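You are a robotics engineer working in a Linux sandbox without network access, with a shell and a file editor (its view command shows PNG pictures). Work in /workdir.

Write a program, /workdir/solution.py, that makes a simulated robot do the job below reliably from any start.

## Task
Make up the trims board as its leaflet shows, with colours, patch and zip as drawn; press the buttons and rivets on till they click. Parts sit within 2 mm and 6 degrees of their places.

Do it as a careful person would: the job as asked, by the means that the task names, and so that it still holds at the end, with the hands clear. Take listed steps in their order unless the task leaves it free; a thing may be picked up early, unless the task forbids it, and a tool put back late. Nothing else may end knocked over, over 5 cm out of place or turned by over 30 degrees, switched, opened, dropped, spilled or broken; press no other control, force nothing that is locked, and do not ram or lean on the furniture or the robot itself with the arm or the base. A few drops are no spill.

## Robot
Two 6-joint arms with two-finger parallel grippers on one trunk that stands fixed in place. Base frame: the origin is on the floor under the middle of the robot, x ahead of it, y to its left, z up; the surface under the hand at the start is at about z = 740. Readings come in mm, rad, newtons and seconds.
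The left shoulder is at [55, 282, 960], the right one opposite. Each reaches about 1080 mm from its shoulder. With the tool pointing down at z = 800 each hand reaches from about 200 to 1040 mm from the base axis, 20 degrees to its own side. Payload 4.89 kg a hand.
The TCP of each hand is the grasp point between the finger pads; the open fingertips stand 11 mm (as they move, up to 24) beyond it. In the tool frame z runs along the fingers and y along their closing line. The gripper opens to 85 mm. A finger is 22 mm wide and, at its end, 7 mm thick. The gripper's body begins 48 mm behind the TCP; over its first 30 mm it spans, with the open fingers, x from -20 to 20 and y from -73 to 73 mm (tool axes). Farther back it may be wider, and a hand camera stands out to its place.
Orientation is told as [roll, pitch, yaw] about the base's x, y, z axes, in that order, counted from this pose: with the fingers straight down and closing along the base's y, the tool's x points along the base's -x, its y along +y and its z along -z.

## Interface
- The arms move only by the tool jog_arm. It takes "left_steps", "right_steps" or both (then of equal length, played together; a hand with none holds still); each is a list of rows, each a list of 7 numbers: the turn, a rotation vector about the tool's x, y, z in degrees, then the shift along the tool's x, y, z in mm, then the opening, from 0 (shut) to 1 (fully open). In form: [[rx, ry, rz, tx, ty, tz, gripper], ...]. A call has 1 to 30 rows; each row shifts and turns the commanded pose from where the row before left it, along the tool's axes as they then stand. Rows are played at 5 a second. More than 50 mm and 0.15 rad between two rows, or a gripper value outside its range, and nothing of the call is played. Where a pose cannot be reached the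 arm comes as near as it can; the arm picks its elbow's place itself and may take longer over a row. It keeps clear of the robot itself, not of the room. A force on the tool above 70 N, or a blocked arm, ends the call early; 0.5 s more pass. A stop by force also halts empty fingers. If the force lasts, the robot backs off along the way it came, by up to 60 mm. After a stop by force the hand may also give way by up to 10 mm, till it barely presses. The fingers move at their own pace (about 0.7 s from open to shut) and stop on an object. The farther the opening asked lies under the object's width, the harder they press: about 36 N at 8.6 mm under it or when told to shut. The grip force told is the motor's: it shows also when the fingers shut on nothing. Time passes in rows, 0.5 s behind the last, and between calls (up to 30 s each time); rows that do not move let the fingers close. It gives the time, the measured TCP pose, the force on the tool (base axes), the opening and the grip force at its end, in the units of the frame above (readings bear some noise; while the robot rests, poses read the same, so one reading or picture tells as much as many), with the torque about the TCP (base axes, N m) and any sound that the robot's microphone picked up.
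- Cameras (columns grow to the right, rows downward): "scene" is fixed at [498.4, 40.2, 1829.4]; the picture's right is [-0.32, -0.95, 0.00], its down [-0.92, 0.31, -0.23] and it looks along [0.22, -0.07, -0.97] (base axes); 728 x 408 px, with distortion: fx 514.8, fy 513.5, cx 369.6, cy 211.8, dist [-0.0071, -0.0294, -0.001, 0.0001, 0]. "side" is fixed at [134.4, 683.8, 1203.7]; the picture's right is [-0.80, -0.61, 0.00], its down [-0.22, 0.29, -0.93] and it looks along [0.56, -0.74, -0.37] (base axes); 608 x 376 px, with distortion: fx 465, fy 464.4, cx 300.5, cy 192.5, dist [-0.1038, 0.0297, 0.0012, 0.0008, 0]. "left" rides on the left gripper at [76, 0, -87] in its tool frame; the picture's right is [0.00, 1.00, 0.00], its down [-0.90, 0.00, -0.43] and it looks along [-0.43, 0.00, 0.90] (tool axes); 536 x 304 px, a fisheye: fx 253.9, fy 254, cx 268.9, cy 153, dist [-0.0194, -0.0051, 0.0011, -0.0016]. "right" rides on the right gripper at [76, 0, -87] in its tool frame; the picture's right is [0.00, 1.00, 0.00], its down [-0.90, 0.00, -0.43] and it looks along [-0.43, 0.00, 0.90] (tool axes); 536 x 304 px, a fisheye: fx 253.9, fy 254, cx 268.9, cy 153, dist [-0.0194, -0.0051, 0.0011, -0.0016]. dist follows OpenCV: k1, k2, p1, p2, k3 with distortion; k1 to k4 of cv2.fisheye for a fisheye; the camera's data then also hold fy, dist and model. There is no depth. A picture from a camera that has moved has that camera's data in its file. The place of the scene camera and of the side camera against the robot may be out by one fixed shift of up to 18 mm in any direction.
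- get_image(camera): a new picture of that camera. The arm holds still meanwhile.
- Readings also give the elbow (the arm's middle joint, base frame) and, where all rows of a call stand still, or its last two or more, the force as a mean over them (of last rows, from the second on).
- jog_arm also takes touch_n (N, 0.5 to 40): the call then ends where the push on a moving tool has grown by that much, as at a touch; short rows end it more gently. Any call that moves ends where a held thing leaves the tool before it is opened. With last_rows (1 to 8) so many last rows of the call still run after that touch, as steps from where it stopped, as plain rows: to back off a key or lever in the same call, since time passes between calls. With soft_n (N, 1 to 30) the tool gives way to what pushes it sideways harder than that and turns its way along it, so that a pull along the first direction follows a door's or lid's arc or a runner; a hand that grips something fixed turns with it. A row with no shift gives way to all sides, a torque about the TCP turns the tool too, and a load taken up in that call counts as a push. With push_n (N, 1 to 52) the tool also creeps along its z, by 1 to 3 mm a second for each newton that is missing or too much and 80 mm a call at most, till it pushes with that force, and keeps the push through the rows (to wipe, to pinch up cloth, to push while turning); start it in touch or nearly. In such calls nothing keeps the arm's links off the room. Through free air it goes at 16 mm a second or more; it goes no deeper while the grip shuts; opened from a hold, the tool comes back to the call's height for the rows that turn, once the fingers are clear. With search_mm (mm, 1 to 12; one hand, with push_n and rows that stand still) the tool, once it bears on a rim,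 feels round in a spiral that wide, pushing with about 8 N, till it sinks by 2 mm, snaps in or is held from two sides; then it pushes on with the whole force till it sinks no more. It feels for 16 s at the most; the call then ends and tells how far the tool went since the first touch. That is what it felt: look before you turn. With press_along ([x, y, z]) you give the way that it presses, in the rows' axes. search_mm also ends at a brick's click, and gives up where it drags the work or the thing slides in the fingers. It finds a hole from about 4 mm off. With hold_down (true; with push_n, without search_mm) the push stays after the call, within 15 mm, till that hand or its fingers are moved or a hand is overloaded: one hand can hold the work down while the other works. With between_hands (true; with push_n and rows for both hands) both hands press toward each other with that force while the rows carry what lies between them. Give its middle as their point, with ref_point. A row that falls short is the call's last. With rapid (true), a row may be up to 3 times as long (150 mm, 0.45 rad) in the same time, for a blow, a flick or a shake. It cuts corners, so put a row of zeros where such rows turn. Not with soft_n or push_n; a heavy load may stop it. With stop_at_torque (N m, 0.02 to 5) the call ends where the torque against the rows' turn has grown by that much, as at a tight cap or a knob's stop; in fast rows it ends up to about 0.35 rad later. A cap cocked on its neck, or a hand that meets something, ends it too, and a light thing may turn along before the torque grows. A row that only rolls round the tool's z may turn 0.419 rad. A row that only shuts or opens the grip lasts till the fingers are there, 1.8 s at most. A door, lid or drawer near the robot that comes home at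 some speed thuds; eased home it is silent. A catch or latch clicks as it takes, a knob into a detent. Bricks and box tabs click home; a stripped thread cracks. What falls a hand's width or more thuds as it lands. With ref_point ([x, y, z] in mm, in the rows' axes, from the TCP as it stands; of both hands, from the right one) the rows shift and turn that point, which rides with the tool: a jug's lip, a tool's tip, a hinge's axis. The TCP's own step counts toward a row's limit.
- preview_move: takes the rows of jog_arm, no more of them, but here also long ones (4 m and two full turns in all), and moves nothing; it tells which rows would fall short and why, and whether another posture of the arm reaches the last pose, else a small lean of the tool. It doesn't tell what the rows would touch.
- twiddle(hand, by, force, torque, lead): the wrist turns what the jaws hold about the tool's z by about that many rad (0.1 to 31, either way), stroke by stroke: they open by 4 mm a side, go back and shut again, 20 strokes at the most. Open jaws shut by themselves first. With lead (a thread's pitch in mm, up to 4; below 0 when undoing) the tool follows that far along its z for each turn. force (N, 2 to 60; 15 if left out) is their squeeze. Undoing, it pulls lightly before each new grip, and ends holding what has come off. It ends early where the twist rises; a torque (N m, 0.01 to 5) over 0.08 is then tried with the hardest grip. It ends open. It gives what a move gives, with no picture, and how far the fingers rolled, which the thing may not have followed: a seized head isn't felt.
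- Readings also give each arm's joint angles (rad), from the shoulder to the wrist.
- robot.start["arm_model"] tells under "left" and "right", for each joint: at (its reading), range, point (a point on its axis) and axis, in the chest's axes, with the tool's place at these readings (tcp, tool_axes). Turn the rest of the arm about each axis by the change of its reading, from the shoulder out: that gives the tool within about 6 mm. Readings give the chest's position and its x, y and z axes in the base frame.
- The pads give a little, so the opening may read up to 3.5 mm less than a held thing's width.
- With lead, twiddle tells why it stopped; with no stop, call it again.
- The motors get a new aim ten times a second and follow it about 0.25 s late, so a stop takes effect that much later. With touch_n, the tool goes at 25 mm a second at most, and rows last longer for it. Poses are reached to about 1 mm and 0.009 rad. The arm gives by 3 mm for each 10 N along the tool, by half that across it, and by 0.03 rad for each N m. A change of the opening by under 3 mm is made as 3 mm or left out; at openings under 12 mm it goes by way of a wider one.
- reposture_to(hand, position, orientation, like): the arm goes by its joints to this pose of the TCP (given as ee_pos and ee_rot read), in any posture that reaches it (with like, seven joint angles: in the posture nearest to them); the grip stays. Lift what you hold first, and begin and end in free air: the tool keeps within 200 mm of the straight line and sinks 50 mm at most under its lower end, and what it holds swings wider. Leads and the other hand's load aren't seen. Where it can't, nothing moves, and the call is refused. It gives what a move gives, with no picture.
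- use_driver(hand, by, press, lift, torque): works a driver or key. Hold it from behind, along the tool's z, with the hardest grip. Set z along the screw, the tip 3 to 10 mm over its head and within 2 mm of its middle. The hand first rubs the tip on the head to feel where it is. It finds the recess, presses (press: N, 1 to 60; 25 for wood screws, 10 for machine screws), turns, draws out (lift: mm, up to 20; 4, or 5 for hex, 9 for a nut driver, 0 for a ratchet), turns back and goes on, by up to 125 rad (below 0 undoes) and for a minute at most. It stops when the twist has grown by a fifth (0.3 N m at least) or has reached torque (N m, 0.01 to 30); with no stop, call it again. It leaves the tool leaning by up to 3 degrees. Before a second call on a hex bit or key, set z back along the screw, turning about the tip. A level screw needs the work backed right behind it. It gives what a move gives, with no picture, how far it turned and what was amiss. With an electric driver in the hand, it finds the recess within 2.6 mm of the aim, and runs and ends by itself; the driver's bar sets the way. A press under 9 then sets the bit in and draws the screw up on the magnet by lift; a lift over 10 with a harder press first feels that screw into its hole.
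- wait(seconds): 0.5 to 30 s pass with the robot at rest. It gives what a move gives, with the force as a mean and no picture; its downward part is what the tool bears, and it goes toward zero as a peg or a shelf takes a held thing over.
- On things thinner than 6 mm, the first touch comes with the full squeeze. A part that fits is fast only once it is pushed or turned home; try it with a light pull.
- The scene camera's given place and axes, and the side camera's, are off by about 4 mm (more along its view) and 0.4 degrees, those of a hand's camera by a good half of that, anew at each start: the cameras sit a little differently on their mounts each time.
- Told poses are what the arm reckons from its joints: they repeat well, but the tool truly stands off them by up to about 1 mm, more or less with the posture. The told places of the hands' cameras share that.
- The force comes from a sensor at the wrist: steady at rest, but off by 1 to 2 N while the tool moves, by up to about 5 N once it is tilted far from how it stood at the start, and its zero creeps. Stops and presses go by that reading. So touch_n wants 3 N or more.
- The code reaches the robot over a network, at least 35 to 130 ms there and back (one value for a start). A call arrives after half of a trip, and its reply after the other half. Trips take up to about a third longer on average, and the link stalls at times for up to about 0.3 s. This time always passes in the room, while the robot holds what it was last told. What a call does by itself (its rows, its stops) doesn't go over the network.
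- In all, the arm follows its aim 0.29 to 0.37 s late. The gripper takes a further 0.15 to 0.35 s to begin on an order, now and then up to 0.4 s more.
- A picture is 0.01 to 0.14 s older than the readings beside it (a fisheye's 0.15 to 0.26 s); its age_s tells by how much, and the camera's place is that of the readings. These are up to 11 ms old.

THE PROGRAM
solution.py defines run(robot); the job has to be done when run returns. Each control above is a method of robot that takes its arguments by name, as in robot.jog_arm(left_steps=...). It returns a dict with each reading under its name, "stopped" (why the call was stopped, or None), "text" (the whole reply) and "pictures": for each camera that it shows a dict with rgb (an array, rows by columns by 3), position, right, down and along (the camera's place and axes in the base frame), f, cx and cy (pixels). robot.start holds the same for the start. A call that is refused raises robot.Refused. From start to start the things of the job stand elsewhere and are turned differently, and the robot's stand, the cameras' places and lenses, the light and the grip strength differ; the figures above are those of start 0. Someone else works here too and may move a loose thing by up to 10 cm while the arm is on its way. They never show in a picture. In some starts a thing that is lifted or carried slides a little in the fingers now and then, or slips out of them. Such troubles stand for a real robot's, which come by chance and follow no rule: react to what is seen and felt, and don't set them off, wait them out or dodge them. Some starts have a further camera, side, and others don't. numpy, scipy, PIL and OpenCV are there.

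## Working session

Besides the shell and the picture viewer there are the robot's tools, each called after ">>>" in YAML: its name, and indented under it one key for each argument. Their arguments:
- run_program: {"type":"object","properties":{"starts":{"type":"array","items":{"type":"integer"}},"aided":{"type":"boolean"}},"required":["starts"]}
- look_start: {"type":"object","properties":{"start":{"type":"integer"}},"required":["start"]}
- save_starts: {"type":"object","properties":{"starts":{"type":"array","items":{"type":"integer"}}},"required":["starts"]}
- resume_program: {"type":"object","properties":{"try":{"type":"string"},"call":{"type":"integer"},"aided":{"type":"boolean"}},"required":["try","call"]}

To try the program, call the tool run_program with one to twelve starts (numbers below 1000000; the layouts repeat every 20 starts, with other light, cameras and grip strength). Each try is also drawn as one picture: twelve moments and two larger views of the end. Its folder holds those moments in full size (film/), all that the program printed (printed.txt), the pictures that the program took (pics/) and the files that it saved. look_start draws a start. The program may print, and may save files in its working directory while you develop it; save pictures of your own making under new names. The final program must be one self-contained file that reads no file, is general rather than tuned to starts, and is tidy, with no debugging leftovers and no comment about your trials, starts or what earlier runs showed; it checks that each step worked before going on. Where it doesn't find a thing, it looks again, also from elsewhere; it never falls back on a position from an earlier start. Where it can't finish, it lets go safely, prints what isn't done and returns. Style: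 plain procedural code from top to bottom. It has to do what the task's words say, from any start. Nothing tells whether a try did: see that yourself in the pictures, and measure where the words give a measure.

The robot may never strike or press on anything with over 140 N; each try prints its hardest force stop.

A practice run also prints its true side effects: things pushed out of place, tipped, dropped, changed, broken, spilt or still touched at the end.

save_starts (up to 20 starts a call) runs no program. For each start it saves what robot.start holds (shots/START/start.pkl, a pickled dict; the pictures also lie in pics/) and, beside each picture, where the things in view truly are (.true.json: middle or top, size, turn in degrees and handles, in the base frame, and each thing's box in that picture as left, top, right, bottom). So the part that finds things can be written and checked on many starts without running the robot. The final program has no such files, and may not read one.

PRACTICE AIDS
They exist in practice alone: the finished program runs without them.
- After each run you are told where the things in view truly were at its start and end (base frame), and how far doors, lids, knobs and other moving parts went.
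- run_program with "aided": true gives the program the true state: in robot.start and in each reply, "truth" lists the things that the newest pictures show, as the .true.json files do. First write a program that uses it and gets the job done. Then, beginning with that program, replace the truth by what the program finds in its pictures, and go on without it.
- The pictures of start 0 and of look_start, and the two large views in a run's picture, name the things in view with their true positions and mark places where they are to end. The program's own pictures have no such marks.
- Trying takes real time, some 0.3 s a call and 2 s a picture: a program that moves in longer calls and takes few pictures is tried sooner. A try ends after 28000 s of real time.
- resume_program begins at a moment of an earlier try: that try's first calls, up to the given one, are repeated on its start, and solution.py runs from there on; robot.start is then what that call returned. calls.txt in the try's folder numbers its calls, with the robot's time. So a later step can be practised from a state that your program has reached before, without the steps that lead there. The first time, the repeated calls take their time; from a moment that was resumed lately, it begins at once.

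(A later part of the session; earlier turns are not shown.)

```bash
cd /workdir && sed -n 1,520p solution.py
```

```text
"""Make up the trims board: zip, patch, rivets, buttons, spools, in the leaflet's order.

Lengths are in mm, angles in degrees, forces in N. A pose is a 4 x 4 matrix in the base frame.
"""
import itertools
import re

import cv2
import numpy as np
from numpy.linalg import inv, norm
from scipy.ndimage import map_coordinates
from scipy.spatial.transform import Rotation
from scipy.special import erf

# ---------------------------------------------------------------- the things of the job

TABLE = 740.0
TRAY = TABLE + 8        # top of the two wooden boards that the parts come on
BOARD = TABLE + 14      # top of the trims board

# The leaflet, step by step: kind, colour, and the middle of the part in the board's frame.
# That frame lies in the middle of the board's top, with the label toward +x, +y.
LEAFLET = {
    'zip': ('zip', 'cream', (-40, -2, 1.5)),
    'patch': ('patch', 'tan', (87, -45, 1.5)),
    'first rivet': ('rivet', 'copper', (61, -45, 6.5)),
    'second rivet': ('rivet', 'copper', (113, -45, 6.5)),
    'gold button': ('button', 'yellow', (-105, -58, 5.25)),
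    'silver button': ('button', 'silver', (-63, -58, 5.25)),
    'black button': ('button', 'black', (-21, -58, 5.25)),
    'red button': ('button', 'red', (21, -58, 5.25)),
    'yellow spool': ('spool', 'yellow', (-98, 57, 27.5)),
    'white spool': ('spool', 'white', (-40, 57, 27.5)),
    'green spool': ('spool', 'green', (18, 57, 27.5)),
}
KIND = {'board': 'board', **{name: step[0] for name, step in LEAFLET.items()}}
COLOUR = {'board': 'blue', **{name: step[1] for name, step in LEAFLET.items()}}
# Half the size of each kind of part, and the height of what it comes on.
HALF = {'zip': (80, 16, 1.5), 'patch': (36, 25, 1.5), 'rivet': (7, 7, 3.5),
        'button': (10, 10, 5.25), 'spool': (16, 16, 27.5)}
HOLDER = {'zip': TRAY + 9, 'patch': TRAY + 9, 'rivet': TRAY + 8, 'button': TRAY + 8, 'spool': TRAY}
# How a part can lie when it has tumbled: its tilt, and the height of its middle.
TUMBLED = {'zip': ((182.4, 4.9),), 'patch': ((180, 1.5),), 'spool': ((90, 15.3),),
           'button': ((180, 5.25), (49, 6.9), (90, 10)), 'rivet': ((180, 3.5), (61, 5.7))}
# On the trims board a fallen part may also lie higher: on the pegs, on a card, on the buttons.
LEDGES = {'zip': (14, 27), 'patch': (14, 27), 'rivet': (3.5,), 'button': (3.5,), 'spool': (7,)}
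CARDS = ('zip', 'patch')
ROUND = ('rivet', 'button', 'spool')
HEAD = {'rivet': (0.7, 1.7), 'button': (0.8, 2.7)}      # the head's rim, counted down from its top
# Where the pads take a part: how far above its middle, and how deep behind the fingertips.
GRIP = {'zip': (0, 3), 'patch': (0, 3), 'rivet': (2, 3), 'button': (3, 3.5), 'spool': (20, 14)}
ALONG = {'zip': (0, 16, -16, 31, -31), 'patch': (0, 14, -14, 24, -24)}      # and where along a card
# How far above its place a part meets its pin, where the fingers let it go, and how much higher still will do.
ENTRY = {'zip': (9, 2, 3), 'patch': (6.3, 2, 3), 'rivet': (3.3, 1, 1.3),
         'button': (5.3, 1.2, 2.2), 'spool': (27, 0, 8)}

# What stands up from the board: x, y, radius, height.
PINS = ([(x, 57, 2.7, 27) for x in (-98, -40, 18)] + [(x, -2, 2, 9) for x in (-112, 32)]
        + [(x, -58, 1.1, 5.3) for x in (-105, -63, -21, 21)] + [(x, -45, 1.1, 6.3) for x in (61, 113)])

# The two wooden boards, each in the frame of the card that comes on it: its middle, its rails
# (x, half length) and its posts (x, y).
TRAYS = {'zip': ((0, 45), ((-50, 20), (50, 20)), ((-65, 95), (0, 95), (65, 95))),
         'patch': ((-50, 40), ((-15, 17), (15, 17)), ((-80, 0), (-125, 0), (25, 95), (-25, 95), (-75, 95), (-125, 95)))}

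# Colours as ranges of log(red / green), log(blue / green) and log brightness, all counted
# from the table's colour, and how softly the ranges end.
TONES = {
    'table': ((-0.02, -0.02, -0.7), (0.02, 0.02, 0.6), 0.03),
    'wood': ((0.16, -0.42, -0.8), (0.28, -0.26, 0.6), 0.06),
    'blue': ((-0.35, 0.18, -1.6), (-0.06, 0.60, 0.4), 0.08),
    'cream': ((0.03, -0.20, -0.4), (0.11, -0.09, 1.5), 0.05),
    'white': ((0.03, -0.16, -0.5), (0.09, -0.05, 1.5), 0.03),
    'silver': ((0.01, -0.12, -0.4), (0.08, -0.01, 1.5), 0.07),
    'black': ((-0.04, -0.24, -3.0), (0.20, 0.04, -0.7), 0.08),
    'tan': ((0.27, -0.50, -0.8), (0.36, -0.41, 0.6), 0.05),
    'copper': ((0.45, -0.75, -1.5), (0.90, -0.38, 0.8), 0.10),
    'red': ((0.50, -0.25, -1.5), (1.60, 0.10, 0.8), 0.14),
    'yellow': ((0.05, -1.80, -1.5), (0.38, -0.68, 1.0), 0.12),
    'green': ((-1.20, -0.80, -1.8), (-0.30, -0.25, 0.6), 0.14),
}
DARK_HOLE = 0.24        # how much darker than its rim, in log brightness, a shank's hole is at least
GROUND = ('table', 'wood', 'blue', 'tan', 'white')

# ---------------------------------------------------------------- the robot

SIDE = {'left': 1, 'right': -1}
FULL_GAP = 85.0
CLEAR = TABLE + 85      # hand and load travel above this, over everything on the table
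# Rounds of looks over the table: the height, and for each hand its stops (back from the leaflets, aside).
SURVEYS = ((260, ((290, 110), (200, 320))),
           (220, ((170, 130), (300, 350))),
           (190, ((380, 200), (250, 30), (130, 230), (200, 400))))
AWKWARD = 45            # a grasp that costs more than this is the last resort
SECOND_GRIP = 12        # the cost of having to set a part down and take it anew
DOWN = np.diag([-1.0, 1.0, -1.0, 1.0])      # the tool with its fingers straight down

hands = {}          # for each hand: commanded pose and opening, readings, camera corrections
places = {}         # where each thing was seen last
fitted = set()      # the parts that are done
snapped = set()     # the buttons and rivets that have clicked
perched = set()     # those that were felt not to sit rightly on their tacks
room = {}           # the robot, the table's area, the trays, sounds, failed grasps, false sightings


class Trouble(Exception):
    """A step did not work out."""


class HemmedIn(Trouble):
    """A part lies where the fingers can't get round it."""


# ---------------------------------------------------------------- geometry

def pose_at(position=(0, 0, 0), turn=(0, 0, 0)):
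    pose = np.eye(4)
    pose[:3, :3] = Rotation.from_rotvec(turn, degrees=True).as_matrix()
    pose[:3, 3] = position
    return pose


def nudged(pose, shift=(0, 0, 0), turn=(0, 0, 0)):
    """The pose shifted, and turned about its own origin, along the base axes."""
    result = pose_at(turn=turn) @ pose
    result[:3, 3] = pose[:3, 3] + shift
    return result


def at_height(pose, z):
    return nudged(pose, (0, 0, z - pose[2, 3]))


def turn_between(first, second):
    return Rotation.from_matrix(second[:3, :3] @ first[:3, :3].T).as_rotvec(degrees=True)


def transform(pose, points):
    return np.asarray(points) @ pose[:3, :3].T + pose[:3, 3]


def grid(xs, ys, zs):
    return np.stack(np.meshgrid(xs, ys, zs, indexing='ij'), -1).reshape(-1, 3).astype(float)


def circle(radius, z, count=12):
    """Points round a circle, and their outward normals."""
    angle = np.arange(count) * 2 * np.pi / count
    normals = np.c_[np.cos(angle), np.sin(angle), 0 * angle]
    return normals * radius + (0, 0, z), normals


def rectangle(x0, x1, y0, y1, z, count=10, inset=0.1):
    """Points round a rectangle, leaving out a share of each side at the corners, and their normals."""
    along = np.linspace(inset, 1 - inset, count)
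    xs, ys = x0 + (x1 - x0) * along, y0 + (y1 - y0) * along
    points = np.r_[grid(x0, ys, z), grid(x1, ys, z), grid(xs, y0, z), grid(xs, y1, z)]
    return points, np.repeat([(-1.0, 0, 0), (1, 0, 0), (0, -1, 0), (0, 1, 0)], count, axis=0)


def corners_of(name, pose):
    return transform(pose, grid(*np.outer(HALF[KIND[name]], (-1, 1))))


def is_tumbled(pose):
    return pose[2, 2] < 0.8


def is_face_down(pose):
    return pose[2, 2] < -0.5


def is_askew(pose):
    return pose[2, 2] < 0.998


def has_heading(name, pose):
    """Whether it matters how the thing is turned about the vertical."""
    return KIND[name] not in ROUND or abs(pose[2, 2]) < 0.8


def over_board(pose):
    return bool((abs(transform(inv(places['board']), pose[:3, 3])[:2]) < (130, 90)).all())


def fingertip(gap):
    """How far the fingertips stand beyond the TCP at this opening."""
    return np.interp(gap, (0, 13, 21, 34, 47, 59, 72, 85), (23.6, 24, 24, 22.8, 21.2, 19.1, 15.7, 10.6))


# ---------------------------------------------------------------- pictures

def camera_pose(picture):
    pose = pose_at(picture['position'])
    pose[:3, :3] = Rotation.from_matrix(np.c_[picture['right'], picture['down'], picture['along']]).as_matrix()
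    return pose


def project(view, points):
    """Pixels of points that are given in the frame of a hand's fisheye camera."""
    off_axis = np.hypot(points[..., 0], points[..., 1]) + 1e-9
    angle = np.arctan2(off_axis, points[..., 2])
    scale = angle * np.polyval([*view['dist'][::-1], 1], np.minimum(angle, 1.4) ** 2) / off_axis
    return points[..., :2] * scale[..., None] * (view['f'], view['fy']) + (view['cx'], view['cy'])


def sample(image, pixels):
    return map_coordinates(image, [pixels[..., 1], pixels[..., 0]], order=1, mode='nearest')


def masked(view, solids):
    """The view without the pixels that some convex solids, given by their corners, hide."""
    hidden = np.zeros(view['clear'].shape, np.uint8)
    for corners in solids:
        inside = np.linspace(corners[:, None], corners[None, :], 5).reshape(-1, 3)
        pixels = project(view, transform(inv(view['camera']), inside))
        cv2.fillConvexPoly(hidden, cv2.convexHull(pixels.astype(np.int32)), 1)
    return dict(view, clear=view['clear'] * (1 - cv2.dilate(hidden, np.ones((7, 7), np.uint8))))


def finger_solids(tool, gap):
    pad, tip = gap / 2, fingertip(gap)
    finger = (11, ((pad, tip), (pad + 7, tip), (pad + 14, tip - 40), (pad, tip - 40)))
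    knuckle = (20, ((pad + 3, tip - 36), (pad + 30, tip - 36), (pad + 38, tip - 45),
                    (75, -65), (75, -80), (5, -75), (5, -55)))
    return [transform(tool, [(x, side * y, z) for x in (-width, width) for y, z in profile])
            for side in (1, -1) for width, profile in (finger, knuckle)]


def tones_of(rgb):
    logs = np.log(rgb + 12)
    return np.stack([logs[..., 0] - logs[..., 1], logs[..., 2] - logs[..., 1], np.log(rgb.mean(-1) + 12)], -1)


def table_colour(picture):
    """The camera's colour cast: the commonest greyish colour in front of the robot."""
    points = grid(np.arange(450, 800, 7), np.arange(-350, 350, 7), TABLE)
    pixels = project(picture, transform(inv(camera_pose(picture)), points))
    smooth = cv2.GaussianBlur(picture['rgb'].astype(float), (0, 0), 1.5)
    colours = np.stack([sample(smooth[..., channel], pixels) for channel in range(3)], -1)
    colours = colours[colours[:, 1] > 0.6 * np.median(colours[:, 1])]
    hues, middle = tones_of(colours)[:, :2], np.zeros(2)
    for spread in (0.4, 0.25, 0.15, 0.08):
        distance = norm(hues - middle, axis=1)
        near = distance < max(spread, np.percentile(distance, 10))
        middle = np.median(hues[near], axis=0)
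    colour = np.median(colours[near], axis=0)
    return colour / colour[1]


def prepare(hand, picture):
    """A view: the picture with its camera's corrected pose, its tones and its clear pixels."""
    state = hands[hand]
    view = dict(picture, camera=camera_pose(picture) @ state['mount'], tool=state['pose'], maps={})
    rows, columns = np.indices(picture['rgb'].shape[:2])
    view['clear'] = 1.0 * (np.hypot(columns - view['cx'], rows - view['cy']) < view['f'])
    view['clear'][:3] = view['clear'][-3:] = 0
    smooth = cv2.GaussianBlur(picture['rgb'].astype(float), (0, 0), 0.7)
    view['balanced'] = smooth / state['cast']
    view['light'] = cv2.GaussianBlur((picture['rgb'] / state['cast'] / 255) ** 2.2, (0, 0), 0.7)
    tones = tones_of(view['balanced'])
    tones[smooth.min(-1) > 232, :2] = (0.06, -0.1)      # overexposed pixels count as off-white
    brightness = tones[..., 2] + 0.34 * (tones[..., 1] > 0.15)
    view = masked(view, finger_solids(state['pose'], state['gap']))
    tones[..., 2] -= np.percentile(brightness[view['clear'] > 0], 60)
    view['maps']['hole'] = np.minimum(cv2.morphologyEx(tones[..., 2], cv2.MORPH_BLACKHAT, np.ones((17, 17))) / 0.6, 1)
    return dict(view, tones=tones)


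def likeness(view, colour):
    """For each pixel, from 0 to 1, how like that colour it is."""
    if colour not in view['maps']:
        ranges = [TONES[each] for each in (GROUND if colour == 'ground' else [colour])]
        misses = [(view['tones'] - np.clip(view['tones'], low, high)) / soft for low, high, soft in ranges]
        view['maps'][colour] = np.exp(-(np.square(misses) @ (1, 1, 0.1)).min(0))
    return view['maps'][colour]


# ---------------------------------------------------------------- finding things by colour

def table_area(views):
    """Two corners of the part of the table that lies before the leaflets, or None."""
    xs, ys = np.arange(450, 1150, 2), np.arange(-800, 801, 10)
    rising = compared = bare = seen = 0
    for view in views:
        pixels = project(view, transform(inv(view['camera']), grid(xs, ys, TABLE))).reshape(len(xs), -1, 2)
        light, clear = sample(view['tones'][..., 2], pixels), sample(view['clear'], pixels)
        paper = sample(likeness(view, 'white'), pixels) * (light > 0)
        both = clear[6:] * clear[:-6] * (abs(ys) < 350)
        rising = rising + (both * paper[6:] * np.clip((light[6:] - light[:-6]) / 0.2, 0, 1)).sum(1)
        compared = compared + both.sum(1)
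        bare, seen = bare + clear * sample(likeness(view, 'table'), pixels), seen + clear
    step = rising / np.maximum(compared, 30)
    foot = xs[4 + np.argmax(step > 0.7 * step.max())]
    across = ys[bare[xs < foot].sum(0) > 0.4 * seen[xs < foot].sum(0) + 5]
    if step.max() < 0.25 or len(across) < 5:
        return None
    return np.array([(foot - 480, across.min()), (foot, across.max())], float)


def card_marks(kind, colour, pose):
    if is_face_down(pose):
        x, y, z = HALF[kind]
        return [(colour, 1, circle(y - 5, -z)[0]),
                (colour, 0.9, rectangle(4 - x, x - 4, 4 - y, y - 4, -z, 4)[0]),
                (colour, 0, rectangle(-5 - x, x + 5, -5 - y, y + 5, -z, 4)[0])]
    if kind == 'zip':
        return [('red', 1, circle(2, 6, 4)[0] + (-39, 0, 0)),
                ('blue', 0.9, grid((-20, 5, 30, 58), (-9, 9), 2)),
                (colour, 0.9, grid((-76, -69, 69, 76), (-10, 10), 1.5))]
    return [('red', 0.8, circle(1, 1.5, 4)[0] + (0, -17, 0)),
            ('red', 1, grid(np.linspace(-27, 27, 8), -17, 1.5)),
            ('red', 0, rectangle(-34, 34, -24, -10, 1.5, 3)[0]),
            (colour, 0.9, grid((-32, -16, 0, 16, 32), (-7, 4, 21), 1.5))]


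def spool_marks(colour, pose):
    if not is_tumbled(pose):
        end = np.r_[circle(8, 27.5, 6)[0], circle(12.5, 27.5)[0]]
        return [('cream', 1, end), ('hole', 0, end), ('hole', 0.8, circle(1, 27.5, 4)[0]),
                (colour, 0.75, *circle(13, 4)), (colour, 0.7, *circle(12, -3))]
    around = np.r_[grid(0, (-23, 23), (-18, 0, 18)), grid(0, (-9, 9), (-38, 38))]
    thread = np.r_[circle(13, -18)[0], circle(13, 18)[0]]
    away, outward = (each / norm(each, axis=1)[:, None] for each in (around + (25, 0, 0), thread * (1, 1, 0)))
    return [(colour, 1, np.r_[grid(10, (-7, 7), (-7, 7)), grid(12, 0, (-10, 0, 10))]),
            (colour, 1, thread, outward), (colour, 0, around, away), ('ground', 0.8, around, away)]


def stud_marks(kind, colour, pose):
    radius, _, top = HALF[kind]
    if colour == 'silver' and pose[2, 3] < BOARD + 2:
        colour = 'white'    # only this narrower range tells silver from the grey table
    if 0.8 > pose[2, 2] > -0.8:
        rings = (2, 0.5, 4), (0.65 * radius, top - 1.8, 8), (2.5, 1.5 - top, 4)
        body = [(colour, 1, circle(*ring)[0]) for ring in rings]
    else:
        rings = (0.3 * radius, top, 4), (0.7 * radius, top - 1, 8), (0.9 * radius, top - 2, 6)
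        body = [(colour, 0.9, np.concatenate([circle(*ring)[0] for ring in rings]))]
    around = circle(radius + 5, 0)[0] @ pose[:3, :3] + (0, 0, (top - 1) * pose[2, 2] ** 2)
    return [*body, (colour, 0, around), ('ground', 0.9, around)]


def marks(name, pose):
    """What tells a thing: groups of (colour, share of the points that show it, points).

    A share of 0 stands for points that must not show it. Points with normals count only where
    they face the camera. The first group looks alike at any yaw.
    """
    kind, colour = KIND[name], COLOUR[name]
    if kind in CARDS:
        return card_marks(kind, colour, pose)
    if kind in HEAD:
        return stud_marks(kind, colour, pose)
    if kind == 'spool':
        return spool_marks(colour, pose)
    return [(colour, 1, np.r_[circle(40, 0)[0], circle(80, 0)[0]]),
            (colour, 1, rectangle(-125, 125, -85, 85, 0, 4)[0]),
            (colour, 0, rectangle(-138, 138, -98, 98, -5, 4)[0]),
            ('white', 1, rectangle(57, 119, 27, 75, 0, 2)[0])]


def match(views, groups, poses, benefit=0):
    """For each of many poses, from 0 to 1, how well the views show those marks there.

    Marks that are out of sight count as missing, or, with the benefit of the doubt, as shown.
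    """
    score, turns = np.ones(len(poses)), poses[:, :3, :3].transpose(0, 2, 1)
    for colour, share, points, *normals in groups:
        shown = seen = 0
        for view in views:
            rays = points @ turns + poses[:, None, :3, 3] - view['camera'][:3, 3]
            pixels, distance = project(view, rays @ view['camera'][:3, :3]), norm(rays, axis=2)
            weight = sample(view['clear'], pixels) * np.minimum(350 / distance, 1) ** 5
            if normals:
                weight *= 3 * ((normals[0] @ turns * rays).sum(2) < -0.15 * distance)
            shown = shown + (weight * sample(likeness(view, colour), pixels)).mean(1)
            seen = seen + weight.mean(1)
        shown = (shown + benefit * share * np.maximum(0.08 - seen, 0)) / np.maximum(seen, 0.08)
        score *= np.minimum(shown / share, 1) if share else (1 - shown) ** 2
    return score


def spread_about(pose, anchor, spots, yaws):
    """Copies of the pose with its anchor point on each spot, turned by each yaw."""
    poses = np.tile([pose_at(turn=(0, 0, yaw)) @ pose for yaw in yaws], (len(spots), 1, 1))
    poses[:, :2, 3] = np.repeat(spots[:, :2], len(yaws), axis=0) - poses[:, :2, :3] @ anchor
    return poses


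def resting_poses(name):
    """How a thing can be at rest, each as (the level under it, pose), the likeliest first."""
    kind = KIND[name]
    if kind == 'board':
        return [(TABLE, pose_at((0, 0, BOARD)))]
    rests = [(TRAY, pose_at((0, 0, HOLDER[kind] + HALF[kind][2])))]
    rests += [(level, pose_at((0, 0, level + height), (0, -tilt, 0)))
              for tilt, height in ((0, HALF[kind][2]), *TUMBLED[kind])
              for level in (TABLE, TRAY, BOARD, *np.add(BOARD, LEDGES[kind])) if tilt or level != HOLDER[kind]]
    return sorted(rests, key=lambda rest: oddness(name, rest[1]))


def has_level(name, pose, level):
    """Whether, by what is known of the board, a thing at this spot can rest on this level."""
    if KIND[name] not in ROUND:
        return True
    if KIND[name] == 'spool' or level < BOARD or not over_board(pose):
        return (level >= BOARD) == over_board(pose)
    return (level > BOARD) == any((abs(transform(inv(places[card]), pose[:3, 3])) < HALF[card])[:2].all()
                                  for card in fitted.intersection(CARDS))


def nearest_rest(name, pose):
    """Of the resting poses at the same spot and heading, the one that is most like this pose."""
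    rests = []
    for level, rest in resting_poses(name):
        if has_level(name, pose, level):
            turn = pose[:2, :3] @ rest[:2, :3].T
            yaw = np.degrees(np.arctan2(turn[1, 0] - turn[0, 1], np.trace(turn)))
            rests.append(nudged(rest, (*pose[:2, 3], 0), (0, 0, yaw)))
    return min(rests, key=lambda rest: abs(rest[2, 3] - pose[2, 3]) + norm(turn_between(rest, pose)))


def oddness(name, pose):
    """How much better than at a usual place a thing has to show at this pose to be believed."""
    kind = KIND[name]
    if kind == 'board':
        return 0
    if kind == 'spool':
        return 0.08 * (pose[2, 3] > (TABLE + 19 if is_tumbled(pose) else TRAY + 30))
    if is_tumbled(pose) and has_heading(name, pose):
        return 0.15
    return 0.11 * (is_askew(pose) or abs(pose[2, 3] - HOLDER[kind] - HALF[kind][2]) > 1.5)


def search(views, name, rest, low, high):
    """The few best places for a thing that rests so, between two corners, each as (score, pose)."""
    kind, groups = KIND[name], marks(name, rest)
    anchor = groups[0][2].mean(0)
    turn = 0 if not has_heading(name, rest) else 15 if kind in ROUND else 6
    step = {'board': 8.0, 'spool': 6.0}.get(kind, 3.0) if turn else 3.0
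    spots = grid(np.arange(low[0], high[0], step), np.arange(low[1], high[1], step), 0)
    spots = spots[is_vacant(name, spots)]
    colour, share, points = groups[0]
    for probe in (points[:1], points):
        first = match(views, [(colour, share, probe)], spread_about(rest, anchor, spots, [0]))
        spots = spots[np.argsort(-first)[:1 + np.sum(first > 0.3 * first.max())]]
    poses = spread_about(rest, anchor, spots[:1000] if turn else spots, np.arange(0, 360, turn or 360))
    scores, found = match(views, groups, poses), []
    while len(found) < 3 and scores.max() > 0.12:
        best = poses[scores.argmax()]
        scores[norm(poses[:, :2, 3] - best[:2, 3], axis=1) < 15 + 3 * step] = 0
        for shrink in (0.6, 0.4, 0.25, 0.15):
            offsets = shrink * np.array([0, -1, 1, -2, 2])
            nearby = spread_about(best, np.zeros(3), best[:3, 3] + grid(step * offsets, step * offsets, 0),
                                  turn * offsets if turn else [0])
            finer = match(views, groups, nearby)
            best = nearby[finer.argmax()]
        found.append((finer.max(), best))
    return found


# ---------------------------------------------------------------- measuring things by their edges

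def silhouette(rim, bottom, top, eye):
    """The stretches of a prism's two rims that bound it as seen from the eye."""
    points, normals = rim
    facing = ((eye - points) * normals).sum(1) > 0
    upper, lower = facing != (eye[2] > top), facing != (eye[2] < bottom)
    return (np.r_[points[upper] + (0, 0, top), points[lower] + (0, 0, bottom)],
            np.r_[normals[upper], normals[lower]])


def spool_rims(colour, eye):
    """The rims of a spool that show well: of its near end, and where its thread or its body ends."""
    points, normals = circle(1, 0, 48)
    facing = normals @ eye / (norm(eye[:2]) + 1e-9)
    rims = []
    for end in (-1, 1):
        steep = (end * eye[2] - 27.5) / (norm(eye[:2]) + 1e-9)
        arcs = []
        if steep > (0 if colour == 'white' else 0.4):
            arcs.append((16, 27.5, facing * norm(eye[:2]) < 16))
        if steep > 0.6:
            rims.append(circle(3.5, end * 27.5))
        if norm(eye[:2]) > 45 and colour != 'white':
            arcs.append((16 if steep > 0 else 14.4, 23.9, facing > 0.4))
        if norm(eye[:2]) > 30 and steep <= 0 and (colour == 'white' or norm(eye) < 155):
            arcs.append((16, 27.5, facing > 0.4))
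        rims += [(points[shown] * radius + (0, 0, end * z), normals[shown]) for radius, z, shown in arcs]
    return rims


def stud_rims(kind, eye):
    """The rims of a button or a rivet: of its head, and of its hole or its shank where they show."""
    (radius, _, top), (upper, lower) = HALF[kind], HEAD[kind]
    steep = eye[2] / (norm(eye[:2]) + 1e-9)
    if steep < -1:
        return [circle(radius - 0.1, top - lower + 0.4, 48), circle(2, -top)]
    points, normals = silhouette(circle(radius - 0.2, 0, 48), top - lower, top - upper, eye)
    if steep > 0.9:
        return [(points, normals)]
    toward_shank = eye * (1, 1, 0) / norm(eye[:2]) * np.sign(steep)
    free = normals @ toward_shank < 0.8
    end, outward = circle(4.3, -top, 24)
    shown = outward @ toward_shank > 0.4
    return [(points[free], normals[free]), (end[shown], outward[shown])]


def outline(name, eye):
    """The edges of a thing as seen from the eye, in its own frame: points and directions."""
    kind = KIND[name]
    if kind == 'board':
        rims = [rectangle(52, 124, 22, 80, 0.2, 12),
                silhouette(rectangle(-130, 130, -90, 90, 0, 12), -13.5, -1.7, eye)]
    elif kind in CARDS:
        x, y, z = HALF[kind]
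        rims = [silhouette(rectangle(-x, x, -y, y, 0, 14), -z, z, eye)]
        if eye[2] > 0:
            rims.append(rectangle(-64, 64, -13, 13, 2.3) if kind == 'zip' else rectangle(-30, 30, -20, -14, 1.6, 6))
    elif kind == 'spool':
```

```bash
cd /workdir && sed -n 520,1060p solution.py
```

```text
    elif kind == 'spool':
        rims = spool_rims(COLOUR[name], eye)
    else:
        rims = stud_rims(kind, eye)
    points, normals = (np.concatenate(column) for column in zip(*rims))
    directions = np.cross((0, 0, 1), normals)
    if kind == 'spool' and norm(eye[:2]) > 45:
        angles = np.arctan2(eye[1], eye[0]) + np.array([-1, 1]) * np.arccos(15 / norm(eye[:2]))
        radius = 14.6 if COLOUR[name] == 'white' else 15.4
        flanks = np.concatenate([grid(radius * np.cos(a), radius * np.sin(a), range(-18, 19, 3)) for a in angles])
        points, directions = np.r_[points, flanks], np.r_[directions, np.tile((0, 0, 1), (len(flanks), 1))]
    return points, directions


def find_edges(view, name, to_camera, reach):
    """Where the outline's points show, within reach pixels: (points, pixels, normals, found)."""
    points, directions = outline(name, inv(to_camera)[:3, 3])
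    pixels = project(view, transform(to_camera, points))
    along = project(view, transform(to_camera, points + 0.1 * directions)) - pixels
    normals = along[:, ::-1] * (1, -1) / norm(along, axis=1)[:, None]
    offsets = np.arange(-reach - 1.5, reach + 1.6, 0.5)
    lines = pixels[:, None] + offsets[:, None] * normals[:, None]
    profile = np.stack([sample(view['light'][..., channel], lines) for channel in range(3)], -1)
    profile /= 2.2 * (profile.mean(1, keepdims=True) + 0.02)
    profile = profile @ np.array([(1, -1, 0), (0, -1, 1), (0.15, 0.15, 0.15)]).T
    slope, offsets = norm(profile[:, 4:] - profile[:, :-4], axis=2), offsets[2:-2]
    peaks = (slope[:, 1:-1] >= slope[:, :-2]) & (slope[:, 1:-1] > slope[:, 2:])
    rating = peaks * slope[:, 1:-1] * np.exp(-0.5 * (offsets[1:-1] / reach) ** 2)
    row, best = np.arange(len(points)), rating.argmax(1) + 1
    offset = offsets[best] + 0.5 * vertex(slope[row, best - 1], slope[row, best], slope[row, best + 1])
    edge = pixels + offset[:, None] * normals
    seen = sample(view['clear'], pixels) * sample(view['clear'], edge) > 0.99
    return points[seen], edge[seen], normals[seen], 1.0 * (rating.max(1) > 0.035)[seen]


def vertex(before, peak, after):
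    """Where a parabola through three equally spaced values has its top."""
    return np.clip(0.5 * (before - after) / np.minimum(before - 2 * peak + after, -1e-9), -1, 1)


def find_pins(view, to_camera, reach):
    """Where the board's bare pegs, pins and tacks show, each as two edges at right angles."""
    blueness = np.maximum(view['balanced'][..., 2] - view['balanced'][..., 0], -10).astype(np.float32)
    covered = [LEAFLET[name][2] + HALF[KIND[name]] for name in fitted]
    found = []
    for x, y, radius, height in PINS:
        axis = grid(x, y, (0, height / 2, height))
        ends = project(view, transform(to_camera, axis))
        if sample(view['clear'], ends).min() < 1 or any(abs(x - c[0]) < c[3] and y == c[1] for c in covered):
            continue
        width = radius * view['f'] / norm(transform(to_camera, axis[1]))
        shaft = ends[2] - ends[0]
        size = int(abs(shaft).max() / 2 + width + 6)
        spots = np.stack(np.meshgrid(*[np.arange(-size, size + 1)] * 2), -1) + ends[1].round() - ends[0]
        distance = norm(spots - np.clip(spots @ shaft / (shaft @ shaft + 1e-9), 0, 1)[..., None] * shaft, axis=2)
        shape, window = erf((width - distance) / 1.7) + erf((width + distance) / 1.7), distance < width + 4
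        shape = (0.5 * (shape[window].mean() - shape) * window).astype(np.float32)
        area = cv2.getRectSubPix(blueness, (2 * (size + reach) + 1,) * 2, tuple(ends[1].round()))
        dip = cv2.matchTemplate(area, shape, cv2.TM_CCORR) / (shape ** 2).sum()
        row, column = np.unravel_index(dip.argmax(), dip.shape)
        if 0 < min(row, column) and max(row, column) < 2 * reach and dip.max() > 15:
            shift = column + vertex(*dip[row, column - 1:column + 2]), row + vertex(*dip[row - 1:row + 2, column])
            found.append((axis[[1, 1]], np.tile(ends[1] + shift - reach, (2, 1)), np.eye(2), np.full(2, 6.0)))
    return found


def measure(views, name, pose, slack, reaches=(5, 3, 2), mount_slack=(0,) * 6):
    """Lay a thing's outline on the edges in the views.

    slack tells how far the pose may be off (shift and turn along the base axes), mount_slack
    the same of the camera on its hand. Gives the pose, the share of the outline that lies on
    an edge, and the camera's correction.
    """
    scale = np.r_[slack, mount_slack]

    def to_camera(view, change):
        step = change * scale
        return inv(view['camera'] @ pose_at(step[6:9], step[9:])) @ nudged(pose, step[:3], step[3:6])

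    def misses(change):
        return np.concatenate([((project(view, transform(to_camera(view, change), points)) - pixels) * normals).sum(1)
                               for view, (points, pixels, normals, _) in zip(views, edges)])

    change, free = np.zeros(12), np.flatnonzero(scale)
    for reach in reaches:
        edges = []
        for view in views:
            found = [find_edges(view, name, to_camera(view, change), reach)]
            if name == 'board':
                found += find_pins(view, to_camera(view, change), reach)
            edges.append([np.concatenate(column) for column in zip(*found)])
        trust = np.concatenate([found[3] for found in edges])
        if len(trust) < 8:
            return pose, 0.0, np.eye(4)
        for tolerance in np.linspace(reach, 0.25 * reach, 5):
            miss = misses(change)
            slopes = np.stack([misses(change + 0.01 * np.eye(12)[i]) - miss for i in free], 1) / 0.01
            weighted = slopes.T * trust / (1 + (miss / tolerance) ** 2) ** 2
            change[free] -= np.linalg.solve(weighted @ slopes + np.eye(len(free)), weighted @ miss + change[free])
    step = change * scale
    share = np.mean((trust > 0) & (abs(misses(change)) < 0.6 * reaches[-1]))
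    return nudged(pose, step[:3], step[3:6]), share, pose_at(step[6:9], step[9:])


def sight(view, pose):
    """How well a view shows a spot: the clearer and the nearer, the better."""
    points = transform(inv(view['camera']), circle(15, 0)[0] + pose[:3, 3])
    return sample(view['clear'], project(view, points)).mean() / norm(points[0]) ** 2


def find_hole(views, name, pose):
    """The hole that a button or a rivet shows if it lies on its head: (how dark it is, where).

    That takes three close views; without them the darkness is not a number.
    """
    views = [view for view in views if sight(view, pose) > 260 ** -2]
    if KIND[name] not in HEAD or len(views) < 3:
        return np.nan, None
    across = np.arange(-7.5, 7.6, 0.75)
    spots = pose[:3, 3] + grid(across, across, np.arange(1.5, 13, 1.5))
    points = spots[:, None] + np.r_[[(0, 0, 0)], circle(3.2, 0, 8)[0]]
    light = np.array([sample(view['tones'][..., 2], project(view, transform(inv(view['camera']), points)))
                      for view in views])
    darkness = np.median(light[..., 1:].min(2) - light[..., 0], axis=0)
    return darkness.max(), spots[darkness.argmax()]


def best_fit(views, name, tries, best):
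    """The best of some measurements, each tried as (doubt, start, slack, reaches): (pose, share)."""
    for doubt, start, slack, reaches in tries:
        if best[1] < 0.92:
            found, share, _ = measure(views, name, start, slack, reaches)
            if share - doubt > best[1] and (KIND[name] in CARDS or found[2, 3] > start[2, 3] - 2):
                best = found, share - doubt
    return best


def settle(views, name, pose):
    """Measure a resting thing in the best views: (pose, share). It may lie propped on something."""
    kind, (darkness, hole) = KIND[name], find_hole(views, name, pose)
    if darkness > DARK_HOLE * (1.6 if has_heading(name, pose) else 1):
        pose = pose_at(hole - (0, 0, HALF[kind][2]), (0, 180, 0))
    elif darkness < DARK_HOLE / 2 and is_face_down(pose):
        pose = nearest_rest(name, pose_at(pose[:3, 3] - (0, 0, HALF[kind][2])))
    rest = nearest_rest(name, pose)
    views = sorted(views, key=lambda view: -sight(view, pose))[:3]
    yaw, tilt = 8 * has_heading(name, pose), 8 * (kind in CARDS)
    level = 3, 3, 0, 0, 0, yaw
    propped = (4, 4, 4, tilt, tilt, yaw) if len(views) > 1 else level
    tries = [(0, rest, level, (3, 2)), (0, rest, level, (7, 4, 2))]
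    if kind in ROUND and yaw:
        turns = range(30, 360, 30) if kind in HEAD else (-15, 15)
        tries += [(0, nudged(rest, turn=(0, 0, turn)), level, (6, 4, 2)) for turn in turns]
    elif kind in (*CARDS, *HEAD):
        tries.append((0.1, pose, propped, (8, 6, 4, 2)))
    best = best_fit(views, name, tries, (pose, 0.0))
    if kind in HEAD and yaw:
        starts = [pose] + [best[0] @ pose_at(turn=(0, -more, 0)) for more in (12, 24, 36)]
        best = best_fit(views, name, [(0.1, start, propped, (6, 4, 2)) for start in starts], best)
    return best


def fits_ground(views, name, pose, level):
    """From 0 to 1, how well the ground round a part agrees with the level that it is to rest on."""
    if KIND[name] not in ROUND or level >= BOARD or over_board(pose):
        return float(has_level(name, pose, level))
    ring = circle(HALF[KIND[name]][0] + (18 if has_heading(name, pose) else 6), 0, 24)[0]
    spot = pose_at((*pose[:2, 3], level))
    return 0.6 + 0.4 * match(views, [('table' if level == TABLE else 'wood', 0.2, ring)], spot[None])[0]


def is_vacant(name, spots):
    """For each of these spots, whether the part may be there, as nothing like it is known to be."""
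    taken = [(pose[:3, 3], HALF[KIND[other]][0] + 4) for other, pose in places.items()
             if other != name and KIND[other] in ROUND]
    if COLOUR[name] == 'silver':
        taken += [(middle, 18) for middle in transform(places['board'], grid((66, 88, 110), (38, 64), 0))]
    if COLOUR[name] in ('white', 'silver') and 'zip' in places:
        taken += [(middle, 20) for middle in transform(places['zip'], grid((-64, 64), 0, 0))]
    vacant = spots[:, 0] < room['area'][1, 0] - 5
    for middle, radius in taken if KIND[name] in ROUND else ():
        vacant &= norm(spots[:, :2] - middle[:2], axis=1) > radius
    return vacant


def rate(views, name, pose, benefit=0):
    """Measure a thing near a pose: (how well it shows there, up to about 0.9; its pose)."""
    pose, share = settle(views, name, pose)
    score = match(views, marks(name, pose), pose[None], benefit)[0]
    return min(score, 0.8) ** 0.5 * share, pose


def is_unexpected(name, pose, last):
    """Whether the pose is away from where the thing still shows, or where a close look did not show it."""
    if last is not None:
        return norm(pose[:2, 3] - last[:2, 3]) > 20
    return name not in places and any(other == name and norm(pose[:2, 3] - spot) < 30 for other, spot in room['absent'])


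def find(views, name, low, high, least=0.3):
    """The likeliest pose of a thing between two corners, or None if nothing there is rated that high."""
    last, best_rating, best = places.get(name), least, None
    if last is not None:
        rating, pose = rate(views, name, last, benefit=0.8)
        if rating > 0.3:
            best_rating, best = rating - oddness(name, pose), pose
        else:
            last = None
    for level, rest in resting_poses(name):
        if best_rating < min(0.76, 0.85 - oddness(name, rest)):
            for score, pose in search(views, name, rest, low, high):
                ground = fits_ground(views, name, pose, level)
                if score * ground > 0.2:
                    rating, pose = rate(views, name, pose)
                    rating = rating * ground ** 0.5 - oddness(name, pose) - 0.2 * is_unexpected(name, pose, last)
                    if rating > best_rating and is_vacant(name, pose[None, :3, 3])[0]:
                        best_rating, best = rating, pose
    return best


# ---------------------------------------------------------------- moving the arms

def note_readings(reply):
    for hand, state in hands.items():
        turn = Rotation.from_euler('xyz', reply[hand + '_ee_rot']).as_rotvec(degrees=True)
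        state['pose'] = pose_at(reply[hand + '_ee_pos'], turn) @ DOWN
        state['gap'] = reply[hand + '_finger_gap']
        state['force'] = np.array(reply[hand + '_wrist_force'], float)


def arm_posture(hand, pose):
    """The arm's heading for a pose of the tool, and how much of its reach is left there."""
    wrist = pose[:3, 3] - 242 * pose[:3, 2] - hands[hand]['shoulder']
    radius = max(norm(wrist[:2]), 135)
    heading = np.arctan2(wrist[1], wrist[0]) + SIDE[hand] * np.arcsin(134 / radius)
    lean = np.arctan2(pose[:2, 2] @ (np.cos(heading), np.sin(heading)), -pose[2, 2])
    span = np.hypot(np.sqrt(radius ** 2 - 134 ** 2) - 100 * np.cos(lean), wrist[2] - 100 * np.sin(lean))
    return np.degrees(heading), 806 - span


def attitude(hand, pose):
    """The tool's tilt about x and y and its yaw, the last as the wrist can turn to it."""
    axis = np.cross((0, 0, -1), pose[:3, 2])
    tilt = axis / (norm(axis) + 1e-12) * np.degrees(np.arctan2(norm(axis), -pose[2, 2]))
    level = pose_at(turn=-tilt) @ pose @ DOWN
    heading = arm_posture(hand, pose)[0]
    yaw = (np.degrees(np.arctan2(level[1, 0], level[0, 0])) - heading + 180) % 360 - 180 + heading
    return np.array([tilt[0], tilt[1], yaw])


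def tool_pose(position, yaw=0, tilt=(0, 0)):
    return pose_at(position, (*tilt, 0)) @ pose_at(turn=(0, 0, yaw)) @ DOWN


def within_reach(hand, pose):
    """The pose, drawn toward the shoulder as far as the arm needs."""
    while arm_posture(hand, pose)[1] < 0:
        inward = (hands[hand]['shoulder'] - pose[:3, 3]) * (1, 1, 0)
        pose = nudged(pose, 2 * inward / norm(inward))
    return pose


def play(hand, rows, **options):
    try:
        reply = room['robot'].jog_arm(**{hand + '_steps': np.array(rows, float).tolist()}, **options)
    except room['robot'].Refused as refusal:
        raise Trouble(f'a move of the {hand} arm was refused: {refusal}') from refusal
    note_readings(reply)
    for line in reply['text'].splitlines():
        if line.startswith('heard'):
            room['heard'] += re.findall('snap|click|pop', line)
    if 'left the tool' in reply['text']:
        hands[hand].update(aim=hands[hand]['pose'], load=None)
        raise Trouble(f'the {hand} hand lost its part')
    return reply


def move(hand, goal, gap=None, step=40, rest=0, touch=None):
    """Go straight to the goal by rows of step mm, then rest. Tells whether a touch ended it."""
    state = hands[hand]
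    start = state['aim']
    state['opening'] = state['opening'] if gap is None else gap / FULL_GAP
    ends = [np.r_[pose[:3, 3], attitude(hand, pose)] for pose in (start, goal)]
    way = ends[1] - ends[0]
    count = int(max(norm(way[:3]) / step, (norm(way[3:5]) + abs(way[5])) / 8)) + 1
    path = [start] + [tool_pose(at[:3], at[5], at[3:5]) for at in np.linspace(*ends, count + 1)[1:]] + [goal] * rest
    steps = [inv(before) @ after for before, after in zip(path, path[1:])]
    rows = [[*turn_between(np.eye(4), each), *each[:3, 3], state['opening']] for each in steps]
    for first in range(0, len(rows), 30):
        reply = play(hand, rows[first:first + 30], **({'touch_n': touch} if touch else {}))
        if reply['stopped'] and touch:
            state['aim'] = nudged(goal, state['pose'][:3, 3] - goal[:3, 3])
            return True
        if reply['stopped'] or 'out of reach' in reply['text']:
            state['aim'] = state['pose']
            raise Trouble(f"the {hand} arm did not get there: {reply['stopped'] or 'out of reach'}")
    state['aim'] = goal
    return False


def hover(hand, goal, gap=None, step=40):
    """Go to a pose in free air, come to rest, and square the aim and the force with the readings."""
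    move(hand, goal, gap, step, rest=3)
    state = hands[hand]
    shift, turn = state['pose'][:3, 3] - goal[:3, 3], turn_between(goal, state['pose'])
    share = 0.5 if norm(shift) < 1.5 and norm(turn) < 1 else 1.0
    state['aim'] = nudged(goal, share * shift, share * turn)
    state['zero'] = state['force']


def push(hand):
    """The force on the tool since it last hovered."""
    return hands[hand]['force'] - hands[hand]['zero']


def set_gap(hand, gap):
    move(hand, hands[hand]['aim'], gap, rest=1)


def hand_boxes(gap):
    """The hand as boxes in the tool frame, (low, high), for its +y half."""
    pad, tip = gap / 2, fingertip(gap)
    return np.array([((-11, pad, tip - 18), (11, pad + 9, tip)),
                     ((-11, pad, tip - 40), (11, pad + 14, tip - 18)),
                     ((-20, pad, -48), (20, pad + 15, tip - 39)),
                     ((-14, pad, -48), (14, pad + 32, tip - 42)),
                     ((-20, 0, -78), (20, pad + 15, -48)),
                     ((-14, 0, -62), (14, min(pad + 38, 73), -48)),
                     ((-14, 0, -78), (14, min(pad + 45, 73), -62)),
                     ((-14, 0, -100), (14, 73, -78)),
                     ((-56, 0, -125), (100, 18, -82)),
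                     ((-42, 0, -300), (42, 42, -78))])


def hand_corners(pose, gap):
    corners = np.concatenate([grid(*box.T) for box in hand_boxes(gap)])
    return transform(pose, np.r_[corners, corners * (1, -1, 1)])


def raised(hand, pose):
    """The pose lifted until the hand and its load are clear of everything on the table."""
    points = hand_corners(pose, 20)
    if hands[hand]['load']:
        name, hold = hands[hand]['load']
        points = np.r_[points, corners_of(name, pose @ hold)]
    return within_reach(hand, nudged(pose, (0, 0, max(0, CLEAR - points[:, 2].min()))))


def travel(hand, goal, gap=None):
    """Go up, across and gently down to the goal, with the other arm out of the way, and hover there."""
    for other in SIDE:
        if other != hand:
            park(other)
    state = hands[hand]
    state['parked'] = False
    goal = within_reach(hand, goal)
    over = raised(hand, goal)
    if norm(goal[:2, 3] - state['aim'][:2, 3]) > 5 or norm(turn_between(state['aim'], goal)) > 3:
        for waypoint, opening in ((raised(hand, state['aim']), None), (over, gap)):
            if not np.allclose(waypoint, state['aim']) and not np.allclose(waypoint, goal):
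                move(hand, waypoint, opening)
    if goal[2, 3] < min(over[2, 3], state['aim'][2, 3]) - 15 and move(hand, goal, gap, step=5, touch=8):
        move(hand, nudged(state['aim'], (0, 0, 20)), step=5)
        raise Trouble(f'something is in the way of the {hand} hand')
    hover(hand, goal, gap)


def park(hand):
    if not hands[hand]['parked']:
        move(hand, raised(hand, hands[hand]['aim']))
        move(hand, tool_pose((470, 480 * SIDE[hand], TABLE + 280)))
        hands[hand]['parked'] = True


def look(hand):
    return prepare(hand, room['robot'].get_image(camera=hand)['pictures'][hand])


def nearer_hand(pose):
    return 'left' if pose[1, 3] > 0 else 'right'


# ---------------------------------------------------------------- choosing grasps

def destination(name):
    return places['board'] @ pose_at(LEAFLET[name][2])


def tray_points(card, pose):
    """Points on the rim, the rails and the posts of the wooden board that a card lies on at this pose."""
    (x, y), rails, posts = TRAYS[card]
    points = [rectangle(x - half, x + half, y - half, y + half, -3, 24, inset=0)[0] for half in (100, 94)]
    points += [grid((x - 2.5, x + 2.5), np.linspace(-half, half, 9), (4, 9)) for x, half in rails]
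    points += [circle(3, z, 4)[0] + (x, y, 0) for x, y in posts for z in (5, 11)]
    return transform(at_height(pose, TRAY), np.concatenate(points))


def obstacles(but):
    """Points on the trays, on the board's rim and pins, and on all parts but one."""
    pins = [grid(x, y, np.arange(height, 0, -6)) for x, y, _, height in PINS]
    rim = rectangle(-130, 130, -90, 90, -1, 60, inset=0)[0]
    points = [transform(places['board'], each) for each in (rim, *pins)]
    for name, pose in places.items():
        if name not in (but, 'board'):
            x, y, z = HALF[KIND[name]]
            rings = [circle(x, level, 16) if x == y else rectangle(-x, x, -y, y, level, 12)
                     for level in np.linspace(z, -z, 2 + int(z / 5))]
            points += [transform(pose, ring[0]) for ring in rings]
            if name in CARDS:
                points.append(transform(pose, grid(np.arange(16 - x, x - 15, 8), 0, 4 if name == 'zip' else z)))
    return np.concatenate(points + room['trays'])


def awkwardness(hand, tool, gap, points, wanted=9):
    """The cost of having the tool there; infinite if the arm can't, or something is in the way."""
    heading, spare = arm_posture(hand, nudged(tool, (0, 0, 40)))
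    if not 0 <= spare < 635:
        return np.inf
    yaw = attitude(hand, tool)[2]
    corners = hand_corners(tool, gap)
    on_board = transform(inv(places['board']), corners)
    in_board = ((abs(on_board[:, :2]) < (133, 93)).all(1) & (on_board[:, 2] < -2)).any()
    in_leaflets = (corners[:, 0] - 0.48 * (corners[:, 2] - TABLE)).max() > room['area'][1, 0] - 6
    if abs(yaw - heading) > 163 or in_board or in_leaflets or corners[:, 2].min() < TABLE - 3:
        return np.inf
    local = transform(inv(tool), points[norm(points - tool[:3, 3], axis=1) < 180])
    local[:, 1] = abs(local[:, 1])
    boxes = hand_boxes(gap)
    beyond = np.maximum(boxes[:, 0] - local[:, None], local[:, None] - boxes[:, 1])
    clearance = (norm(np.maximum(beyond, 0), axis=2) + np.minimum(beyond.max(2), 0)).min(initial=wanted)
    return np.inf if clearance < -1.5 else wanted - clearance + 10 * max(0, 2 - clearance) + abs(yaw) / 90


def level_grips(kind):
    """Grips on a part that rests the right way up. Where there is little room, the hand leans."""
    height, depth = GRIP[kind]
    return [(abs(along) / 12 + abs(lean) / 6 + min(lean, 0) ** 2 / 60 + 2 * less,
             lean, -8 * np.sin(np.radians(lean)), depth - less, pose_at((along, 0, -height), (0, 0, turn)))
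            for lean in range(-32, 57, 8) for along in ALONG.get(kind, (0,)) for less in (0, 2)
            for turn in ((0, 180) if kind in CARDS else (0,))]


def askew_card_grips(kind, pose, by_ends):
    """Grips on a card that is propped up. One that is face down is taken off its middle, to be turned over."""
    over = pose_at(turn=(0, 0, 90 * by_ends)) @ pose_at(turn=(0, 180 * is_face_down(pose), 0))
    slope, (length, width) = (pose @ inv(over))[2, :2], np.roll(HALF[kind][:2], int(by_ends))
    pitch, roll = np.degrees(np.arcsin(slope))
    choices = [(abs(along) / 12 + abs(lean) / 3, lean, along) for lean in (0, 16, -16) for along in ALONG[kind]]
    if is_face_down(pose):
        choices = [(0, -38, length - 14)] + [(cost + 15, lean, along) for cost, lean, along in choices]
    grips = []
    for (cost, lean, along), less, way, kept in itertools.product(choices, (0, 2), (1, -1), (1, 0.5, 0)):
        turn = pose_at(turn=(0, 0, 90 - 90 * way)) @ pose_at(turn=(kept * roll, -pitch, 0))
        depth = width * abs(kept * slope[1]) + 2 - less
        grips.append((cost + 2 * (less - kept + by_ends) + abs(roll) / 2, lean, -9.5 * np.sign(lean), depth,
                      turn @ pose_at((way * along, 0, 0)) @ over))
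    return grips


def lying_spool_grips():
    """Grips that lean one way, so that leaning the other sets the spool up; failing those, any that move it."""
    lying = pose_at(turn=(0, -90, 0))
    stances = [(abs(lean + 25) / 5, lean, 12) for lean in (-25, -18)]
    stances += [(2 * SECOND_GRIP, 0, along) for along in (0, 6, 12, 18)]
    grips = [(cost + (7 - depth) / 2 + abs(roll) / 5, lean, 3, depth,
              pose_at((along, 0, 0), (roll, 0, 0)) @ lying @ pose_at(turn=(end, 0, 0)))
             for cost, lean, along in stances for end in (0, 180)
             for depth, roll in ((7, 0), (4, 0), (2, 0), (4, 15), (4, -15))]
    return grips + [(SECOND_GRIP + 6 + abs(lean) / 6 + abs(off) / 2, lean, off, 6, pose_at(turn=(0, 0, turn)) @ lying)
                    for lean in range(-24, 37, 12) for off in (0, 7, -7, 13, -13) for turn in (90, -90)]


def tumbled_stud_grips(kind, pose):
    """Grips on a button or a rivet, leaning one way so that leaning the other sets it up."""
    tilt, head = np.degrees(np.arccos(max(pose[2, 2], -1))), (0, 0, -GRIP[kind][0])
    if is_face_down(pose):
        return [(cost, lean, -9.5 * np.sign(lean), 1.5, pose_at(turn=(0, 180, 0)) @ pose_at(head))
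                for cost, lean in ((0, -35), (4, 63), (SECOND_GRIP, 0), (SECOND_GRIP + 3, 16))]
    return [(abs(lean + tilt / 2) / 6, way * lean, way * off, 2.5,
             pose_at(turn=(0, -way * tilt, 0)) @ pose_at(head, (0, 0, 90 - 90 * way)))
            for lean, off in ((-50, 6), (-28, 0), (-16, 0), (-4, 0)) for way in (1, -1) if way * lean > -36]


def holds(name, pose):
    """The ways to hold a part, each as (cost, the part's pose in the tool frame), cheapest first.

    A grip tells: its cost; how the hand leans about its closing line (a positive lean lifts the
    camera's side); how far off the pads' middle and how deep behind the fingertips they meet the
    part; and the part's pose, counted from that point.
    """
    kind = KIND[name]
    if not is_askew(pose):
        grips = level_grips(kind)
    elif kind in CARDS:
        grips = askew_card_grips(kind, pose, by_ends=False)
    else:
        grips = lying_spool_grips() if kind == 'spool' else tumbled_stud_grips(kind, pose)
    if kind == 'patch' and (is_askew(pose) or over_board(pose)):
        grips += askew_card_grips(kind, pose, by_ends=True)
    return [(cost, pose_at((off, 0, fingertip(grip_width(name, part)) - depth), (0, -lean, 0)) @ DOWN @ part)
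            for cost, lean, off, depth, part in sorted(grips, key=lambda grip: grip[0])]


def is_straight(pose, hold):
    """Whether a part that is taken so can go onto the board without a second grip."""
    return not is_askew(pose) and min(abs(hold[1, 1]), abs(hold[2, 2])) > 0.8


def grip_width(name, hold):
    return 2 * HALF[KIND[name]][np.argmax(abs(hold[1, :3]))]


def open_gap(name, hold):
    return grip_width(name, hold) + (12 if KIND[name] in HEAD else 9)


def best_spin(hand, name, pose, hold, points, watch=None):
    """The handiest way to have a held part at a pose, turned about its own axis: (cost, turn)."""
    options = []
    for spin in (0,) if has_heading(name, pose) else range(0, 360, 10):
        turn = pose_at(turn=(0, 0, spin))
        tool = pose @ turn @ inv(hold)
        aside = 0 if watch is None else norm(transform(tool, (60, 0, -30))[:2] - watch[:2, 3]) / 30
        failures = sum(np.exp(-(norm(tool[:3, 3] - failed[:3, 3]) / 15) ** 2) * (tool[:3, 1] @ failed[:3, 1]) ** 4
                       for failed in room['failed'])
        options.append((awkwardness(hand, tool, open_gap(name, hold), points) + aside + 10 * failures, turn))
    return min(options, key=lambda option: option[0])


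def plan_placing(hand, name, hold, points):
    return best_spin(hand, name, nudged(destination(name), (0, 0, 5)), hold, points, places['board'])


def best_grasp(name, pose):
    """The handiest way to take a part at this pose: (cost, hand, hold, the tool's pose)."""
    points, best = obstacles(name), (np.inf, None, None, None)
    nearest = norm(pose[:3, 3] - hands[nearer_hand(pose)]['shoulder'])
    for hand in sorted(SIDE, key=lambda hand: hand != nearer_hand(pose)):
        for cost, hold in holds(name, pose):
            cost += (norm(pose[:3, 3] - hands[hand]['shoulder']) - nearest) / 40
            if cost < best[0]:
```

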